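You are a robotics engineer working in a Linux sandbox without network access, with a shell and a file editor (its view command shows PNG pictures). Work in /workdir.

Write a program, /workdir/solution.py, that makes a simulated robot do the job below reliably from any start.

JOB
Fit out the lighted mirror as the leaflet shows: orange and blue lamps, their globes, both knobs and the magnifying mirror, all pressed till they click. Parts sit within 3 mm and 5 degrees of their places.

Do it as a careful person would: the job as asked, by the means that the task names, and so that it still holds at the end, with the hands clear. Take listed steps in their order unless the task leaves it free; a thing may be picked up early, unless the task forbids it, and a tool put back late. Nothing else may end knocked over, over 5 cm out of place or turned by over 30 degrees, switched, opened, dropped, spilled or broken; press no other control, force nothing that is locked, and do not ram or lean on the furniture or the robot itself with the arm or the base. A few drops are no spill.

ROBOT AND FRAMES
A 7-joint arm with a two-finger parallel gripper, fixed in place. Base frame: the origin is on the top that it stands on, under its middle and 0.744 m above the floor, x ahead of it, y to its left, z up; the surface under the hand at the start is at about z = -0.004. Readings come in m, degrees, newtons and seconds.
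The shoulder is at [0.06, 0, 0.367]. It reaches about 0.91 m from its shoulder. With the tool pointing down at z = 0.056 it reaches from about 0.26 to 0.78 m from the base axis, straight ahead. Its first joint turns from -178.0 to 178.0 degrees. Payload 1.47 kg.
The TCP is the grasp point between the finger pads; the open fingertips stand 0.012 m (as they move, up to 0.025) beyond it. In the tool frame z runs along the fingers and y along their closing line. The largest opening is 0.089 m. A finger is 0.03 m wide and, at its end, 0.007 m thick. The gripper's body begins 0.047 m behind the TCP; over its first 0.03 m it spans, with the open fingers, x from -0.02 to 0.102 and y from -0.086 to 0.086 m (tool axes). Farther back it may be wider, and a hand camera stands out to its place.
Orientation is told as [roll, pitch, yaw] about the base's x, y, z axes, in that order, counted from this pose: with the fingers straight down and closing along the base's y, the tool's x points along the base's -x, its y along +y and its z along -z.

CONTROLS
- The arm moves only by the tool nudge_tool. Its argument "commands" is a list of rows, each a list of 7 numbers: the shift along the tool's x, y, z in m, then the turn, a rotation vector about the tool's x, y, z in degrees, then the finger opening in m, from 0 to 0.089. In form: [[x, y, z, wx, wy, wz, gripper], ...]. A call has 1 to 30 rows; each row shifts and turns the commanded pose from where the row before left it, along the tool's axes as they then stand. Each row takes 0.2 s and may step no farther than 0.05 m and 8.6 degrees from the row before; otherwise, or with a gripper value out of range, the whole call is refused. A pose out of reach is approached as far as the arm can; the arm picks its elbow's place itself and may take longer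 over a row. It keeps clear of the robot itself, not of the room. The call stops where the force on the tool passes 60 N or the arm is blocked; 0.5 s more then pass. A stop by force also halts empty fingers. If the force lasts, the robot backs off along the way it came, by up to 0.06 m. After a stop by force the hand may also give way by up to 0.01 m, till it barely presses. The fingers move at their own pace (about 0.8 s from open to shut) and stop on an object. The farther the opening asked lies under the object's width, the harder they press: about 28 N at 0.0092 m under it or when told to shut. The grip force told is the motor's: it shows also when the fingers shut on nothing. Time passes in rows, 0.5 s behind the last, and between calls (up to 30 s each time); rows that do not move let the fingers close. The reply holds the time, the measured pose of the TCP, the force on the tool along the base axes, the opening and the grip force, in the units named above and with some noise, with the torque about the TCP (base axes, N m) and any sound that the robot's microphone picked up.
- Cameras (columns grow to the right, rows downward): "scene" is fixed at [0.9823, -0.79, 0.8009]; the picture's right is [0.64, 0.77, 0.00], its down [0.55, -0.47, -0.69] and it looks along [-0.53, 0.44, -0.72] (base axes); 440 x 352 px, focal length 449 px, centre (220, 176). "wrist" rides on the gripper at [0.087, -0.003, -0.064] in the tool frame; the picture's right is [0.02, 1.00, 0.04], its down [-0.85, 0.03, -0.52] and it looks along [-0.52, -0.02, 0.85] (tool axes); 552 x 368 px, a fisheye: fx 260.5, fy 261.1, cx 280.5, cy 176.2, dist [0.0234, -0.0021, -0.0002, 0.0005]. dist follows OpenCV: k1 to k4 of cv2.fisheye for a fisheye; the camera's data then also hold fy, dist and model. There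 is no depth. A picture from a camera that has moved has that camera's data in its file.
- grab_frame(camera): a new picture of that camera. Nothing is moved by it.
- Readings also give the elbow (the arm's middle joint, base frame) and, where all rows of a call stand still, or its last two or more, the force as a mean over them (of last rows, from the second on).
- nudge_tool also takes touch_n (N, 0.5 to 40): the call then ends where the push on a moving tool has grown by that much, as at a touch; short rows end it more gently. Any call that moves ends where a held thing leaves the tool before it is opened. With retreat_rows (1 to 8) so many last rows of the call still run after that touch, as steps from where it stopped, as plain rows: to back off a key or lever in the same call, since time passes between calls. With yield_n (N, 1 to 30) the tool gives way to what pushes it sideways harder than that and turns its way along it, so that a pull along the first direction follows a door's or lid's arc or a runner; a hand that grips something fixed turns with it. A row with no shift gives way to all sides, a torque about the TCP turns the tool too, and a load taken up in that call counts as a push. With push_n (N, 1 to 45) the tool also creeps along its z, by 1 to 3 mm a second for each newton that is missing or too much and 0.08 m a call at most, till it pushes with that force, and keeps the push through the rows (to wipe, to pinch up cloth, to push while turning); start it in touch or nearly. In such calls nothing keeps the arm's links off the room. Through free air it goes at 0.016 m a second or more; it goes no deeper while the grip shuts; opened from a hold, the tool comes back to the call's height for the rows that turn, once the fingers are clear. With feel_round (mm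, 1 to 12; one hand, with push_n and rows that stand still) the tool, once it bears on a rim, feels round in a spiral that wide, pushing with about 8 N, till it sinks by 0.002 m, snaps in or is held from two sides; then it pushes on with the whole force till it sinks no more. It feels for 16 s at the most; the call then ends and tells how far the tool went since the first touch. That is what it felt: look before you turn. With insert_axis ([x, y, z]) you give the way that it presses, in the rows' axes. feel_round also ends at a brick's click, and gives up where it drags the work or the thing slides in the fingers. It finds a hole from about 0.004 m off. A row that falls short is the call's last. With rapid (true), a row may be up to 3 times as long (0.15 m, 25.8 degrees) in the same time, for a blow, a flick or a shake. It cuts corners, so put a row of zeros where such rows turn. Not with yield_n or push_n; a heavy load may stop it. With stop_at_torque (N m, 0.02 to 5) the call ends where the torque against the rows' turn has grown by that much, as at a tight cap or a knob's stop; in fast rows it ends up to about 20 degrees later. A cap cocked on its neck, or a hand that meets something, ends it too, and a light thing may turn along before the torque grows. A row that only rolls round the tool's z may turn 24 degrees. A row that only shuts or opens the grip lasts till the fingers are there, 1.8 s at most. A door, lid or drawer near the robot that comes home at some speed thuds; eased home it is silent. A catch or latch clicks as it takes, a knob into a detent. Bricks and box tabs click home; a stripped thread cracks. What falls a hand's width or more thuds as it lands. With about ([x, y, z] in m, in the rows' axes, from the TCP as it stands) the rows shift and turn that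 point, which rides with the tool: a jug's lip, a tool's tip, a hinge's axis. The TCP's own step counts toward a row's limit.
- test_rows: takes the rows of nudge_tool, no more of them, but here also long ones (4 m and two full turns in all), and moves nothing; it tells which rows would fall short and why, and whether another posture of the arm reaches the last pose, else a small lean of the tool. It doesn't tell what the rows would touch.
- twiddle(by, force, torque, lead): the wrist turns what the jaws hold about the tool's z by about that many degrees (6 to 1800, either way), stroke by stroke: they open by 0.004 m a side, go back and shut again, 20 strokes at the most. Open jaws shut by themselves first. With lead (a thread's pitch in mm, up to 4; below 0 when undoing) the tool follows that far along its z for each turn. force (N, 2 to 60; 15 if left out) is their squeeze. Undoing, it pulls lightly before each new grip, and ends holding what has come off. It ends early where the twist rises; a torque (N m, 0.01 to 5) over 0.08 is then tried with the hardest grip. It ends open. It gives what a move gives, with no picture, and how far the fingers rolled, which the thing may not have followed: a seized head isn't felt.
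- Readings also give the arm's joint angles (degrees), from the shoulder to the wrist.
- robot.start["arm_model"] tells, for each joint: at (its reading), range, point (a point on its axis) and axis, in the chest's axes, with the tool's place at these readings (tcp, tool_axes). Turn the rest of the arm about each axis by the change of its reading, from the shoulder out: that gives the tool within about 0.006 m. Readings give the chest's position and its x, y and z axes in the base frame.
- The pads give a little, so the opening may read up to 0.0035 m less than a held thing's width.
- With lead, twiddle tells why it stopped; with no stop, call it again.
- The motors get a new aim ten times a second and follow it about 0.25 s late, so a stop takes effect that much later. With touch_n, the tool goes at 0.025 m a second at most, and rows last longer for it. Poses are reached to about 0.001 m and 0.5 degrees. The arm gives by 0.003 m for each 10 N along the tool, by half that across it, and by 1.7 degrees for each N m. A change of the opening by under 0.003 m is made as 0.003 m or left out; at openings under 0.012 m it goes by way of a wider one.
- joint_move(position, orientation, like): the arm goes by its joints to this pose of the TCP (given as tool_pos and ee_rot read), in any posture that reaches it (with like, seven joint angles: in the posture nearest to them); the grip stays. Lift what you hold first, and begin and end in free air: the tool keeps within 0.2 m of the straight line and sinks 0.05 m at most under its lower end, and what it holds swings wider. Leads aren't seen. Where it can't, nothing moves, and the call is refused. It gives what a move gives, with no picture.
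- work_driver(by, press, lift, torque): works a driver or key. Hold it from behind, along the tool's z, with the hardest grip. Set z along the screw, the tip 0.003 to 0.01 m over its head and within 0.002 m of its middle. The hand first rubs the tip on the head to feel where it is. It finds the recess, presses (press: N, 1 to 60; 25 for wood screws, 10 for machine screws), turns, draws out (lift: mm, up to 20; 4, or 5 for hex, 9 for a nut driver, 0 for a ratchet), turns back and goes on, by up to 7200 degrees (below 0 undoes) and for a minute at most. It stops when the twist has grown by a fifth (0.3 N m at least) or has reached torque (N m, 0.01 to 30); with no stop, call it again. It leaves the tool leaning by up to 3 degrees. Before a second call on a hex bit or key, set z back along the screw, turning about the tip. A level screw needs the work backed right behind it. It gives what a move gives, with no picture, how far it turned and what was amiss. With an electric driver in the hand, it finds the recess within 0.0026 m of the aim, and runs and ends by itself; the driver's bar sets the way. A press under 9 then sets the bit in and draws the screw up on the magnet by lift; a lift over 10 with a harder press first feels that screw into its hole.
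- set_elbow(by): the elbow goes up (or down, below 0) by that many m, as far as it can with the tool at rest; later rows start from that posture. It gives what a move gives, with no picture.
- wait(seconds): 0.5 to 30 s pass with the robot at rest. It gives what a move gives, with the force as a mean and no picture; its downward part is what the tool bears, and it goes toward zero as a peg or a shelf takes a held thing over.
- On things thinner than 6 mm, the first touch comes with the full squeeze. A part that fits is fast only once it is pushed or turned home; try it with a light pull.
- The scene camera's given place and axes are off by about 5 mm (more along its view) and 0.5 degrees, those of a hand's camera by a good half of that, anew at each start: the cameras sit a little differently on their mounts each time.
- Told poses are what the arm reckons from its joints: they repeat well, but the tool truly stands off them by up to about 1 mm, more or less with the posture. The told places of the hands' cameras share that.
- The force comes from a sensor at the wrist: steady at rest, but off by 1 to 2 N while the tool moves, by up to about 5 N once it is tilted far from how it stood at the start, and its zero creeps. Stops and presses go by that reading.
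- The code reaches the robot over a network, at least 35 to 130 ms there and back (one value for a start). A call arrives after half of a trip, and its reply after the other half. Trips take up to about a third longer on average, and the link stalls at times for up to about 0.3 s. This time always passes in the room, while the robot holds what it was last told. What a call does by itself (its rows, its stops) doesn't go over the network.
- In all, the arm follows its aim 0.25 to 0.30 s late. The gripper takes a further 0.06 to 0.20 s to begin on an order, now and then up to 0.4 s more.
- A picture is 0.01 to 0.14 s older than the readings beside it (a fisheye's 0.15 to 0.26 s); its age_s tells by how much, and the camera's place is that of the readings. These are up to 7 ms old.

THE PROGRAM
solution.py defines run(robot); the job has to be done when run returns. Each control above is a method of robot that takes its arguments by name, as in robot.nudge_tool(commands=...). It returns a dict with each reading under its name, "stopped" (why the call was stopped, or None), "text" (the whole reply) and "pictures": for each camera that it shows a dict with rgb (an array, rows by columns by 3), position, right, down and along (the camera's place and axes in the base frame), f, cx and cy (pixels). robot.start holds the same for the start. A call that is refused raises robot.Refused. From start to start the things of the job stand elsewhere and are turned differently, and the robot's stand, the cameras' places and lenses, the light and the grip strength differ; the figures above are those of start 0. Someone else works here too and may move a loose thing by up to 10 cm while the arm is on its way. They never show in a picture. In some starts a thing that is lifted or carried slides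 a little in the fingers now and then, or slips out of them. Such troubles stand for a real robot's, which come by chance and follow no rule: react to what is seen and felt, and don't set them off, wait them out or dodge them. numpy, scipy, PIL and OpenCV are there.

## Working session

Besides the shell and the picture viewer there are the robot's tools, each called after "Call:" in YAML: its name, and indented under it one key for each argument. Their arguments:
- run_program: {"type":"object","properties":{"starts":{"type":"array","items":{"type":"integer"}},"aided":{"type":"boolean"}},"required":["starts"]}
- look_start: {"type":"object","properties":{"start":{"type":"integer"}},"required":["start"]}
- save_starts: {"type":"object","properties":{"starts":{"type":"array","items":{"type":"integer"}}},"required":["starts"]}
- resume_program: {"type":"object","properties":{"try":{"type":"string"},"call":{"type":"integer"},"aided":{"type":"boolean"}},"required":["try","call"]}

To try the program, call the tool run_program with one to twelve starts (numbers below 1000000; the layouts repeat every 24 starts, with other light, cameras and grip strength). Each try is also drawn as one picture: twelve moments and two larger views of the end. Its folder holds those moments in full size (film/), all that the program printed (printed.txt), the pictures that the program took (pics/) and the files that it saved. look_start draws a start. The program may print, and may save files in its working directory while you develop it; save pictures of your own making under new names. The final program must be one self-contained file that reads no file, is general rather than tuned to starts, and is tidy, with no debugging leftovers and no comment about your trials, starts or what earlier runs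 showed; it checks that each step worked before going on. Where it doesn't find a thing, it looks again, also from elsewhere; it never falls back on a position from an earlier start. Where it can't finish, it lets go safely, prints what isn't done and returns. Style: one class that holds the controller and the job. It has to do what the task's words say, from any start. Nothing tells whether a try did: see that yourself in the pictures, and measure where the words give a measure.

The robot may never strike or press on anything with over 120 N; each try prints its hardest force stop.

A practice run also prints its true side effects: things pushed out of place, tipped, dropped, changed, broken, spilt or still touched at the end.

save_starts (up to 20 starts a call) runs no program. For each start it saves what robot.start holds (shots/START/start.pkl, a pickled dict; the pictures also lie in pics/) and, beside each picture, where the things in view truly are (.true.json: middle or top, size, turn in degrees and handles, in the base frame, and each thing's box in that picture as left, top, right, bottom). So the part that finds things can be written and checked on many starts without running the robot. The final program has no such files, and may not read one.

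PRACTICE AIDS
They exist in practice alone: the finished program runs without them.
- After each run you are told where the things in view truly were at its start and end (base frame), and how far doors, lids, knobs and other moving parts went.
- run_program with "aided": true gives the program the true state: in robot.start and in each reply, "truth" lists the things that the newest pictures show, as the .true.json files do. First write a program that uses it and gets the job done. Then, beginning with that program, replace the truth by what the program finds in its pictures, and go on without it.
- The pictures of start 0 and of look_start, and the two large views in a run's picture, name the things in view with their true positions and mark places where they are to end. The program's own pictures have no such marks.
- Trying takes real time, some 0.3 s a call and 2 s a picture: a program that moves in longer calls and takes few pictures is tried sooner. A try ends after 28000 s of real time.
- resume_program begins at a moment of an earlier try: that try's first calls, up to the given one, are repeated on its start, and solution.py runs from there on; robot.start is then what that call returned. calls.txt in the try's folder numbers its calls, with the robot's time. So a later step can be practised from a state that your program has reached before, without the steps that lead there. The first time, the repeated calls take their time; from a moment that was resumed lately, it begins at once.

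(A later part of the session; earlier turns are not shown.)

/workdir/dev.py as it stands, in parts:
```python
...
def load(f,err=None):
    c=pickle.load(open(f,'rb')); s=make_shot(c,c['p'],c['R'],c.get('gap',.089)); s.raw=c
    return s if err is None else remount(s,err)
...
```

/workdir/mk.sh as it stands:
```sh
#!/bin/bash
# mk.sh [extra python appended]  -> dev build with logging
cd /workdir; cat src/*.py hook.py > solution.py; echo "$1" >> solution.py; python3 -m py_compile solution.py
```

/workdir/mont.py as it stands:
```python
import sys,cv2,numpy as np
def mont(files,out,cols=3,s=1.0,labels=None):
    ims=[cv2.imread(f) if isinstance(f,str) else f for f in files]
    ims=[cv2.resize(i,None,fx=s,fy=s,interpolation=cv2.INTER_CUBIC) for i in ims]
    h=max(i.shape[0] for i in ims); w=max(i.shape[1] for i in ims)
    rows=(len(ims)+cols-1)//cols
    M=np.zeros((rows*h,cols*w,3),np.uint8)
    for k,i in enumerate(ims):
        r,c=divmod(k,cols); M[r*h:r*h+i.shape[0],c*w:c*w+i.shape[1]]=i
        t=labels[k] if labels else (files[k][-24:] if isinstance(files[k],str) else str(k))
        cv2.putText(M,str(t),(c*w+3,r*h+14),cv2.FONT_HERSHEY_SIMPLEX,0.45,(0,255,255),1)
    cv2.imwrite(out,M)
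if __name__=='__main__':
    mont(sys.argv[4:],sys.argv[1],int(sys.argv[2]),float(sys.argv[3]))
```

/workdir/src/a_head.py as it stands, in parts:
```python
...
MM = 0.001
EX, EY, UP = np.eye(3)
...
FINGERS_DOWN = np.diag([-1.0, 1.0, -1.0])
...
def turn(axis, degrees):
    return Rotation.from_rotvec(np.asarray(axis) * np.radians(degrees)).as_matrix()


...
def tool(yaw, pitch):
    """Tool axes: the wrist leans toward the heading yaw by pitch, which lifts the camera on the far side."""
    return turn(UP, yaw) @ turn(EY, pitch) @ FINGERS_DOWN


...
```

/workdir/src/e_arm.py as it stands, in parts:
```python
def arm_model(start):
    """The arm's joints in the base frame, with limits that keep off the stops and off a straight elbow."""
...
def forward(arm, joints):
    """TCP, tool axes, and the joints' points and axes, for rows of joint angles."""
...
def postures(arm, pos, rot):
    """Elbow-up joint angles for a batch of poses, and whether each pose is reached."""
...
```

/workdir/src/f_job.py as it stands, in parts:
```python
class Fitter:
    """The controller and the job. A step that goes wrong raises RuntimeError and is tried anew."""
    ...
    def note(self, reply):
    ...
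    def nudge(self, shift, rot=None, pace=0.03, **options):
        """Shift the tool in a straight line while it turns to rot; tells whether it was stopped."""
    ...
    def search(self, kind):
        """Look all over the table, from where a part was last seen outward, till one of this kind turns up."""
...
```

View /workdir/v/a.png

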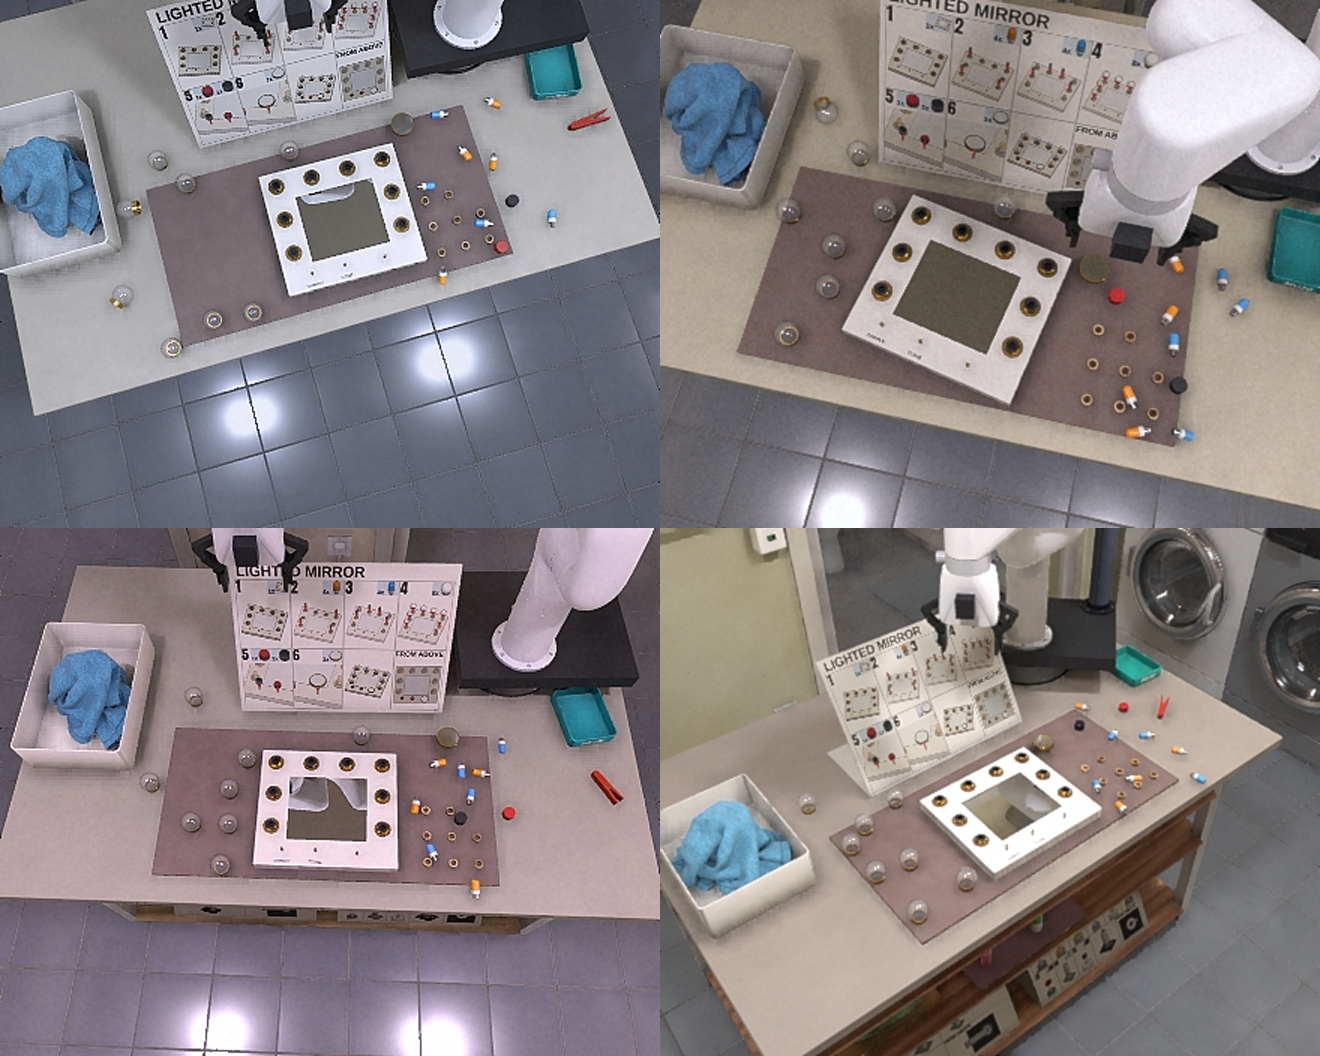

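```bash
cd /workdir && python3 - <<'E'
import re
L=open('runs/022_start1/log.txt').read().split('\n')
n=0
for i,l in enumerate(L):
    m=re.search(r'F \[([^\]]*)\]',l)
    if m and float(m[1].split()[2])<-2:
        if n==0: print('\n'.join(x[:170] for x in L[i-4:i]))
        print(l[:170]); n+=1
        if n>4: break
E
awk '/> fit_step/{n++} n==2' runs/022_start0/log.txt | cut -c1-200 | grep -v shot | sed -n 12,70p
```

```text
 304  475    fit fit_part [-0.1  0.1 -0.1] 0.0deg s0.94
 305  477    . nudge [ 410.6 -158.3   83.9] F [-0.1 -0.1  0. ] g26.4   
 306  478    . nudge [ 409.8 -158.9   76.9] F [-0.1  0.1  0.1] g26.4   
 307  479    . nudge [ 409.8 -157.6   76.8] F [0.4 2.8 0.4] g14.7   
 308  485    . nudge [ 409.2 -157.7  127.4] F [-2.5  2.9 -7. ] g14.1   
 309  488     . joint [ 551.8 -151.9  127.1] F [-1.9  1.1 -6.7] g14.7 [-16  28   0 113  -3  42 -28]  
 312  492       . joint [ 525.6 -264.7  230. ] F [  2.1  -0.4 -11.1] g16.7 [-29  21   0 104  -2  58 -27]  
 343  532    . nudge [ 489.1 -285.6  133.5] F [-0.3  1.4 -9.9] g15.2   
 344  536     . joint [ 549.2 -152.   128.2] F [-0.4  0.8 -8.1] g15.2 [-17  25   0 118   0  35 -32]  
 182  293        blue lamp@[389.5  59.9   3.3] ax[97 23  3] s0.86 l0.80
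 182  293        orange lamp@[400.1  87.2   3.3] ax[ 21  97 -10] s0.83 l0.81
 182  293        blue lamp@[457.6  98.7   4.1] ax[ 53  84 -10] s0.78 l0.83
 182  293        blue lamp@[348.1  86.8   3.8] ax[-15  98 -12] s0.73 l0.83
 182  293        red knob@[398.9 142.8   1.6] ax[  0   0 100] s0.61 l0.70
 183  297    . nudge [335.2 121.6 120.5] F [-0.2 -0.1  0.5] g26.7   
 183  297    > approach [pose[403.5 102.7  25.2] yaw77 pitch41 roll0 gap26 cost2.0 room4.3]
 184  298     . joint [358.3 115.3 105.4] F [ 0.4 -0.2  0.7] g26.7 [ 20   9   2 147  -5  37  80]  
 185  299     . joint [381.3 109.   90.1] F [ 0.2 -0.5 -0.3] g26.7 [ 27  20   0 135 -18  49 119]  
 186  300     . joint [404.1 103.2  75.6] F [ 0.7 -1.6 -1.3] g26.7 [ 33  31  -1 124 -32  60 160]  
 187  300     . joint [403.8 103.1  75.6] F [ 0.7 -1.5 -1.5] g26.7 [ 33  31  -1 125 -32  60 160]  
 187  300    < approach pose[403.5 102.7  25.2] yaw77 pitch41 roll0 gap26 cost2.0 room4.3
 189  301    fit fit_part [-0.2  0.4 -1.8] 0.0deg s0.77
 189  302    fit fit_part [-0.1  0.1 -0.3] 0.1deg s0.83
 190  304    . nudge [403.5 102.2  30.8] F [ 0.6 -1.2 -1.3] g26.5   
 191  305    . nudge [403.4 102.4  25.4] F [ 0.6 -0.9 -1.4] g26.5   
 192  306    . nudge [403.4 102.4  25.3] F [ 0.6 -0.9 -1.4] g13.5   
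 193  307    . nudge [403.8 102.4  75.7] F [ 1.  -1.  -1.6] g13.5   
 193  307   < pick True
 193  307   > insert [orange lamp, [106, 91.5], 0]
 193  307    > approach [pose[ 390.2 -160.    61.4] yaw-105 pitch-53 roll0 gap22 cost2.8 room2.7..5]
 194  309     . joint [401.1  36.7  85. ] F [ 0.6 -1.2 -1.7] g13.5 [ 28  28  -2 130 -39  59 116]  
 195  311     . joint [397.6 -28.9  93. ] F [ 0.9 -1.1 -1.8] g13.5 [ 19  25  -1 134 -47  59  71]  
 196  312     . joint [393.3 -94.6 102.1] F [ 0.8 -1.3 -1.4] g13.5 [ 10  23  -2 138 -55  58  25]  
 197  314     . joint [ 389.8 -159.8  111.6] F [ 0.8 -1.5 -1.5] g13.5 [  0  22  -1 138 -63  59 -20]  
 197  314    < approach pose[ 390.2 -160.    61.4] yaw-105 pitch-53 roll0 gap22 cost2.8 room2.7
 197  314    > look_in_hand
 199  316     fit fit_frame [ 0.4 -0.8  0. ] 0.2deg s0.82
 199  316    < inhand orange lamp [-4.9  0.4  3.1] [ 2.7  0.  -3.7] 0.50
 200  318    . nudge [ 391.6 -161.    76. ] F [ 1.1 -1.8 -1.6] g13.5   
 201  321    . nudge [ 391.4 -159.9   69.3] F [ 1.1 -1.  -1.5] g13.5   STOP
 202  329    . nudge [ 390.  -157.8   60.9] F [ 0.8 -1.4  2.9] g13.5   STOP the tool went since the first touch: [-0.0013, 0.0024, -0.0083] stopped in row 5: it sank and bears again, or is held from t
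 203  332    . nudge [ 389.8 -157.8   61. ] F [ 0.7 -1.4 -1.9] g22.7   
 204  332    . nudge [ 389.1 -157.7  110. ] F [ 0.9 -1.9 -1.8] g22.7   
 204  332   < insert orange lamp@[ 383.9 -180.7   48.2] ax[  0   3 100] s1.00 l1.00
 204  332   > press [orange lamp, [106, 91.5], 0] orange lamp@[ 383.9 -180.7   48.2] ax[  0   3 100] s1.00 l1.00
 204  332    > feel_top [ 383.9 -180.7   64.4] 0.005
 205  333     . nudge [ 389.6 -157.7  110.3] F [ 0.9 -1.7 -1.9] g0.0   
 205  333     > approach [pose[ 383.9 -180.7   88.7] yaw-195 pitch0 roll0 gap0 cost0.3 room20.0..24]
 206  334      . joint [ 387.2 -168.9  124.3] F [ 0.3 -0.7  0.3] g0.0 [-13  15  -3 136 -28  48 -23]  
 207  335      . joint [ 384.1 -180.7  138.3] F [-0.2 -0.2  0. ] g0.0 [-23   3  -5 149   0  26 -14]  
 208  336      . joint [ 384.  -180.5  138.2] F [-0.3 -0.2  0. ] g0.0 [-23   3  -5 149   0  26 -14]  
 208  336     < approach pose[ 383.9 -180.7   88.7] yaw-195 pitch0 roll0 gap0 cost0.3 room20.0
 209  338     . nudge [ 384.  -180.1   94.3] F [ 0.  -0.1  0.1] g0.0   
 210  340     . nudge [ 384.7 -180.8   90. ] F [ 0.1 -0.4  0.2] g0.0   STOP
 210  340    < feel_top 0.0657
 211  342    . nudge [ 384.7 -180.9   89.7] F [-0.1 -0.2  8.1] g0.0   
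 212  345    . nudge [ 384.4 -181.3   89.5] F [-0.4  0.2 16. ] g0.0   
 213  348    . nudge [ 384.5 -180.7   88.7] F [ 0.9  1.6 20.1] g0.0    heard: snap
 214  349    . nudge [ 383.8 -180.9  118.2] F [ 0.3 -0.3  0.2] g0.0   
 214  349    > check_frame
 214  349     > look_at [ 488.9 -278.1   29.2] 0.28 []
 215  350      . nudge [ 383.7 -180.8  118. ] F [ 0.1 -0.1 -0.1] g88.7   
 215  351      > approach [pose[ 500.1 -288.   230.7] yaw-210 pitch-5 roll0 gap89 cost5.2 room20.0..144]
 216  352       . joint [ 500.4 -288.   230.5] F [ 0.8 -0.1  0.7] g88.7 [-32  20  -1 106   0  58  -3]  
 217  352       . joint [ 500.2 -287.8  230.5] F [ 0.2 -0.4  0.6] g88.7 [-32  19  -1 106   0  58  -3]  
 217  352      < approach pose[ 500.1 -288.   230.7] yaw-210 pitch-5 roll0 gap89 cost5.2 room20.0
 219  354     fit fit_frame [-0.3 -0.4  0. ] 0.1deg s0.95
```

```bash
cd /workdir && cat > x2.py <<'E'
def _run(self):
    for yaw,pitch,p in ((-105,-53,(.39,-.16,.25)),(-195,0,(.5,-.25,.25))):
        rot=tool(yaw,pitch); q=postures(self.arm,np.array([p]),rot[None])[0][0]
        self.note(self.robot.joint_move(position=list(p),orientation=Rotation.from_matrix(rot@FINGERS_DOWN).as_euler('xyz',degrees=True).tolist(),like=q.tolist()))
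        cmd=np.array(p); print('start',(self.pos-cmd)*1e3)
        for d,pace in [((0,0,-30),4),((0,0,0),4),((0,0,-3),1),((0,0,-3),1),((0,0,-3),1),((.5,0,-1),1),((0,0,-3),1),((-1,0,0),1),((0,0,-3),1),((0,1,0),1),((0,0,-3),1),((0,0,4),4),((0,0,-3),1),((0,0,-3),1),((0,0,0),1),((0,0,0),1)]:
            d=np.array(d)*MM; cmd=cmd+d; self.nudge(d,pace=pace*MM,touch_n=3)
            print(d*1e3,(self.pos-cmd)*1e3,Rotation.from_matrix(self.rot@rot.T).as_rotvec(degrees=True)*10)
Fitter.run=_run
E
./mk.sh "$(cat x2.py)"
```

```text
(no output)
```

Call:
run_program:
  starts: [0]
  aided: true

```text
start 0: the program ran to its end; ended at 48 s after 34 calls; force stops 0; side effects: none; picture: runs/024_start0/film.png
truly, at the start (base frame, m): mirror frame middle [0.489, -0.277, 0.022], turned 97.0 degrees; warm lamp middle [0.4, 0.088, 0.003], turned 161.0 degrees; lamp globe middle [0.641, -0.569, 0.025], turned -23.0 degrees; cool lamp middle [0.348, 0.087, 0.003], turned 11.0 degrees; lamp globe middle [0.642, -0.51, 0.025], turned -94.0 degrees; warm lamp middle [0.469, -0.111, 0.011], turned 85.0 degrees; lamp globe middle [0.354, -0.654, 0.014], turned 177.0 degrees; cool lamp middle [0.389, 0.06, 0.003], turned 104.0 degrees; lamp globe middle [0.398, -0.478, 0.025], turned 18.0 degrees; cool lamp middle [0.516, -0.094, 0.011], turned 179.0 degrees; lamp globe middle [0.228, -0.569, 0.017], turned 171.0 degrees; warm lamp middle [0.584, 0.034, 0.011], turned 84.0 degrees; lamp globe middle [0.483, -0.486, 0.025], turned -150.0 degrees; cool lamp middle [0.457, 0.1, 0.003], turned 141.0 degrees; lamp globe middle [0.327, -0.226, 0.025], turned 118.0 degrees; warm lamp middle [0.419, 0.011, 0.011], turned 148.0 degrees
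truly, at the end (base frame, m): mirror frame middle [0.489, -0.277, 0.022], turned 97.0 degrees; warm lamp middle [0.4, 0.088, 0.003], turned 161.0 degrees; lamp globe middle [0.641, -0.569, 0.025], turned -23.0 degrees; cool lamp middle [0.348, 0.087, 0.003], turned 11.0 degrees; lamp globe middle [0.642, -0.51, 0.025], turned -94.0 degrees; warm lamp middle [0.469, -0.111, 0.011], turned 85.0 degrees; lamp globe middle [0.354, -0.654, 0.014], turned 177.0 degrees; cool lamp middle [0.389, 0.06, 0.003], turned 104.0 degrees; lamp globe middle [0.398, -0.478, 0.025], turned 18.0 degrees; cool lamp middle [0.516, -0.094, 0.011], turned 179.0 degrees; lamp globe middle [0.228, -0.569, 0.017], turned 171.0 degrees; warm lamp middle [0.584, 0.034, 0.011], turned 84.0 degrees; lamp globe middle [0.483, -0.486, 0.025], turned -150.0 degrees; cool lamp middle [0.457, 0.1, 0.003], turned 141.0 degrees; lamp globe middle [0.327, -0.226, 0.025], turned 118.0 degrees; warm lamp middle [0.419, 0.011, 0.011], turned 148.0 degrees
start [-0.2 -0.3  0.1]
[  0.   0. -30.] [-0.4 -0.1 -0.4] [ 0.6  2.3 -0.2]
[0. 0. 0.] [-0.3  0.  -0.1] [ 1.6  2.1 -0.2]
[ 0.  0. -3.] [-0.2  0.  -0.1] [ 1.6  2.1 -0.2]
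[ 0.  0. -3.] [ 0.5 -0.4 -0.8] [ 1.6  2.1 -0.2]
[ 0.  0. -3.] [-0.1 -0.8  0. ] [ 1.6  2.1 -0.2]
[ 0.5  0.  -1. ] [-0.7 -0.7 -0.3] [ 1.6  2.1 -0.2]
[ 0.  0. -3.] [-0.5 -0.8 -0.5] [1.4 1.5 0.6]
[-1.  0.  0.] [ 0.3 -0.8 -0.5] [ 1.6  2.1 -0.2]
[ 0.  0. -3.] [ 0.1 -1.  -0.4] [ 1.6  2.1 -0.2]
[0. 1. 0.] [-0.6 -0.8 -0.5] [ 1.4  1.5 -0.4]
[ 0.  0. -3.] [-0.9 -1.3 -0.5] [ 1.6  2.1 -0.2]
[0. 0. 4.] [-0.5 -1.3 -0.8] [ 1.4  1.5 -0.4]
[ 0.  0. -3.] [-0.2 -1.1 -1. ] [ 1.6  2.1 -0.2]
[ 0.  0. -3.] [-0.5 -0.9 -1.5] [ 1.6  2.1 -0.2]
[0. 0. 0.] [-0.5 -0.9 -1.3] [ 1.6  2.1 -0.2]
[0. 0. 0.] [-0.5 -0.9 -1.4] [ 1.6  2.1 -0.2]
start [ 0.1 -0.3  0.4]
[  0.   0. -30.] [0.1 0.  0.3] [-0.2  3.2  0. ]
[0. 0. 0.] [ 0.1 -0.1  0.1] [-0.2  3.2 -1. ]
[ 0.  0. -3.] [ 0.1 -0.1  0.9] [-0.2  3.2 -1. ]
[ 0.  0. -3.] [0.3 0.1 0.6] [-0.2  3.2 -1. ]
[ 0.  0. -3.] [0.  0.2 0.6] [-0.2  3.2 -1. ]
[ 0.5  0.  -1. ] [-0.5 -0.1  0.7] [-0.2  3.2 -1. ]
[ 0.  0. -3.] [-0.2  0.   1.3] [-0.2  3.2 -1. ]
[-1.  0.  0.] [0.1 0.4 1.2] [-0.2  3.2 -1. ]
[ 0.  0. -3.] [0.  0.7 0.8] [-0.2  3.2 -1. ]
[0. 1. 0.] [ 0.1 -0.4  1. ] [-0.2  3.2 -1. ]
[ 0.  0. -3.] [ 0.  -0.5  1.7] [-0.2  3.2 -1. ]
[0. 0. 4.] [ 0.1 -0.1  1.5] [-0.2  3.2  0. ]
[ 0.  0. -3.] [ 0.  -0.4  2.1] [-0.2  3.2 -1. ]
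[ 0.  0. -3.] [-0.4 -0.2  1.4] [-0.2  3.2 -1. ]
[0. 0. 0.] [-0.3 -0.2  1.6] [-0.2  3.2 -1. ]
[0. 0. 0.] [-0.3 -0.2  1.6] [-0.2  3.2 -1. ]
calls 34 secs 39
```

```bash
cd /workdir && cat > x2.py <<'E'
def _run(self):
    rng=np.random.default_rng(1)
    for yaw,pitch,p in ((-105,-53,(.39,-.16,.25)),(-195,0,(.5,-.25,.25))):
        rot=tool(yaw,pitch); q=postures(self.arm,np.array([p]),rot[None])[0][0]; p=np.array(p)
        jm=lambda p:self.note(self.robot.joint_move(position=list(p),orientation=Rotation.from_matrix(rot@FINGERS_DOWN).as_euler('xyz',degrees=True).tolist(),like=q.tolist()))
        jm(p); o=[]
        for i in range(8): self.nudge(.3*MM*EY); o.append(self.pos[1]-p[1])
        print('creep',np.array(o)*1e3)
        for mode in ('joint','open','open touch','closed','closed touch','closed rot'):
            jm(p); cmd=p; E=[]
            for i in range(14):
                t=p+rng.normal(size=3)*[1,1,0]*MM+(i%2)*4*MM*UP; k=dict(touch_n=3) if 'touch' in mode else {}
                if mode=='joint': jm(t)
                else: self.nudge(t-(cmd if 'open' in mode else self.pos),rot if 'rot' in mode else None,pace=MM,**k)
                cmd=t; E.append((self.pos-t)*1e4)
            E=np.array(E); print(mode,'mean',E.mean(0),'sd',E.std(0),'step sd',np.diff(E,axis=0).std(0))
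Fitter.run=_run
E
./mk.sh "$(cat x2.py)"
```

```text
(no output)
```

Call:
run_program:
  starts: [0]
  aided: true

```text
start 0: the program ran to its end; ended at 282 s after 198 calls; force stops 0; side effects: none; picture: runs/025_start0/film.png
truly, at the start (base frame, m): mirror frame middle [0.489, -0.277, 0.022], turned 97.0 degrees; warm lamp middle [0.4, 0.088, 0.003], turned 161.0 degrees; lamp globe middle [0.641, -0.569, 0.025], turned -23.0 degrees; cool lamp middle [0.348, 0.087, 0.003], turned 11.0 degrees; lamp globe middle [0.642, -0.51, 0.025], turned -94.0 degrees; warm lamp middle [0.469, -0.111, 0.011], turned 85.0 degrees; lamp globe middle [0.354, -0.654, 0.014], turned 177.0 degrees; cool lamp middle [0.389, 0.06, 0.003], turned 104.0 degrees; lamp globe middle [0.398, -0.478, 0.025], turned 18.0 degrees; cool lamp middle [0.516, -0.094, 0.011], turned 179.0 degrees; lamp globe middle [0.228, -0.569, 0.017], turned 171.0 degrees; warm lamp middle [0.584, 0.034, 0.011], turned 84.0 degrees; lamp globe middle [0.483, -0.486, 0.025], turned -150.0 degrees; cool lamp middle [0.457, 0.1, 0.003], turned 141.0 degrees; lamp globe middle [0.327, -0.226, 0.025], turned 118.0 degrees; warm lamp middle [0.419, 0.011, 0.011], turned 148.0 degrees
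truly, at the end (base frame, m): mirror frame middle [0.489, -0.277, 0.022], turned 97.0 degrees; warm lamp middle [0.4, 0.088, 0.003], turned 161.0 degrees; lamp globe middle [0.641, -0.569, 0.025], turned -23.0 degrees; cool lamp middle [0.348, 0.087, 0.003], turned 11.0 degrees; lamp globe middle [0.642, -0.51, 0.025], turned -94.0 degrees; warm lamp middle [0.469, -0.111, 0.011], turned 85.0 degrees; lamp globe middle [0.354, -0.654, 0.014], turned 177.0 degrees; cool lamp middle [0.389, 0.06, 0.003], turned 104.0 degrees; lamp globe middle [0.398, -0.478, 0.025], turned 18.0 degrees; cool lamp middle [0.516, -0.094, 0.011], turned 179.0 degrees; lamp globe middle [0.228, -0.569, 0.017], turned 171.0 degrees; warm lamp middle [0.584, 0.034, 0.011], turned 84.0 degrees; lamp globe middle [0.483, -0.486, 0.025], turned -150.0 degrees; cool lamp middle [0.457, 0.1, 0.003], turned 141.0 degrees; lamp globe middle [0.327, -0.226, 0.025], turned 118.0 degrees; warm lamp middle [0.419, 0.011, 0.011], turned 148.0 degrees
creep [-0.4  0.9  0.8  0.8  1.4  1.3  2.2  2.1]
joint mean [-0.9 -0.6  0.5] sd [3.  3.2 2.1] step sd [4.6 5.8 3.3]
open mean [-1.   2.7 -0.8] sd [4.2 3.9 2.8] step sd [5.  4.8 2.3]
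open touch mean [-3.7  1.1  2.2] sd [3.8 3.5 3.1] step sd [3.5 5.1 4. ]
closed mean [ 0.2  0.3 -1.4] sd [3.  5.7 3.6] step sd [3.9 8.5 4.6]
closed touch mean [-0.   0.1  0.5] sd [4.3 3.9 4. ] step sd [7.  6.7 7.2]
closed rot mean [-0.  -0.9  0.7] sd [3.1 5.1 4. ] step sd [5.3 8.3 6.9]
creep [0.5 0.5 0.5 1.8 1.6 1.6 1.6 1.7]
joint mean [ 1.  -0.5  0.6] sd [2.1 3.9 3.3] step sd [3.3 5.2 6.1]
open mean [-1.4  3.5 -1.6] sd [3.9 3.5 4.4] step sd [6.  4.3 6.3]
open touch mean [ 1.2 -1.8 -0.7] sd [3.5 4.2 3.3] step sd [3.7 6.4 3.2]
closed mean [-0.3  0.   0.1] sd [5.2 5.2 4.1] step sd [9.4 9.3 6.7]
closed touch mean [ 0.3 -0.1 -0.1] sd [5.6 5.1 3.2] step sd [9.8 9.2 4.6]
closed rot mean [-0.  -0.5 -0.6] sd [3.5 4.1 5.4] step sd [ 5.4  7.4 10.1]
calls 198 secs 232
```

```bash
cd /workdir && cat > t17.py <<'E'
from dev import *
s=pickle.load(open('shots/15/start.pkl','rb')); c=s['pictures']['scene']
for u,v in ((291,52.7),(281,52),(301,53)):
    d=np.array(c['along'])+np.array(c['right'])*(u-c['cx'])/c['f']+np.array(c['down'])*(v-c['cy'])/c['f']; p=np.array(c['position']); print(p+d*(0.10-p[2])/d[2])
arm=arm_model(s)
J=np.array([[-28.3,-47.9,0,133.7,0,99,2],[-38.7,-46.2,-2.9,160.7,-3,70,-9],[-22.8,-45.9,-3.7,146.6,-5,73,-97],[-19,-39,-7,140,-9,81,-53],[-13,-50,0,134,-1,100,-13],[6,-65,0,161,0,89,6]])
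print(forward(arm,J)[2][:,3]); print(arm.points)
import json
P=[]
for st in range(24):
    f=glob.glob(f'shots/{st}/pics/*scene*.true.json')
    if not f: continue
    T=json.load(open(f[0])); T=T if isinstance(T,list) else T.get('things',T)
    F=[t for t in T if 'frame' in t['name']][0]
    P+=[(np.array(t['centre'])-F['centre'])@turn(UP,F['yaw']) for t in T]
P=np.array(P)*1e3
print(np.histogram2d(P[:,1],P[:,0],[np.arange(-250,401,50),np.arange(-550,551,50)])[0].astype(int)[::-1])
E
python3 t17.py
```

```text
[-0.14  0.18  0.1 ]
[-0.15  0.14  0.1 ]
[-0.15  0.22  0.1 ]
[[-0.1   0.09  0.6 ]
 [-0.08  0.11  0.61]
 [-0.1   0.06  0.61]
 [-0.08  0.04  0.63]
 [-0.13  0.04  0.6 ]
 [-0.18 -0.03  0.54]]
[[ 0.06 -0.    0.37]
 [ 0.06 -0.    0.37]
 [ 0.09  0.23  0.54]
 [ 0.14  0.21  0.56]
 [ 0.41 -0.01  0.56]
 [ 0.41 -0.01  0.56]
 [ 0.46 -0.07  0.47]]
[[ 0  0  0  0  0  0  0  0  0  0  0  0  0  0  0  0  0  0  0  0  0  0]
 [ 0  0  0  0  1  0  1  0  0  0  0  0  0  0  0  0  0  0  0  0  0  0]
 [ 0  0  0  0  2  6  1  1  0  0  0  0  0  0  0  0  0  0  0  0  0  0]
 [ 0  0  0  0  3  5  0  0  0  1  0  0  0  0  0  0  0  0  0  0  0  0]
 [ 0  0  0  2  4  3  2  4  4  5  3  5  1  0  2  2  2  1  3  1  0  0]
 [ 0  0  0  1  3  8  2  4  0  0  0  0  0  0  5  3  1  2  2  0  0  0]
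 [ 0  0  0  0  3  5  3  5  0  0  0  0  0  0  2  2  5  9  4  2  0  0]
 [ 0  0  0  0  3  5  5  4  0  0  0 23  0  0  5  5  8  9 11  2  0  0]
 [ 0  0  1  0  5  6  4  3  0  0  0  0  0  0  2  3  4  6  7  2  0  0]
 [ 0  0  0  0  4  6  3  6  0  0  0  0  0  0  6  3  6  7  4  4  0  0]
 [ 0  0  0  1  3  4  7  2  0  0  0  0  0  0  1  2  7  1 10  3  0  0]
 [ 0  0  0  0  0  0  1  0  0  0  0  0  0  0  2  1  2  3  5  0  0  0]
 [ 0  0  0  0  0  0  0  0  0  0  0  0  0  0  1  1  0  2  1  0  0  0]]
```

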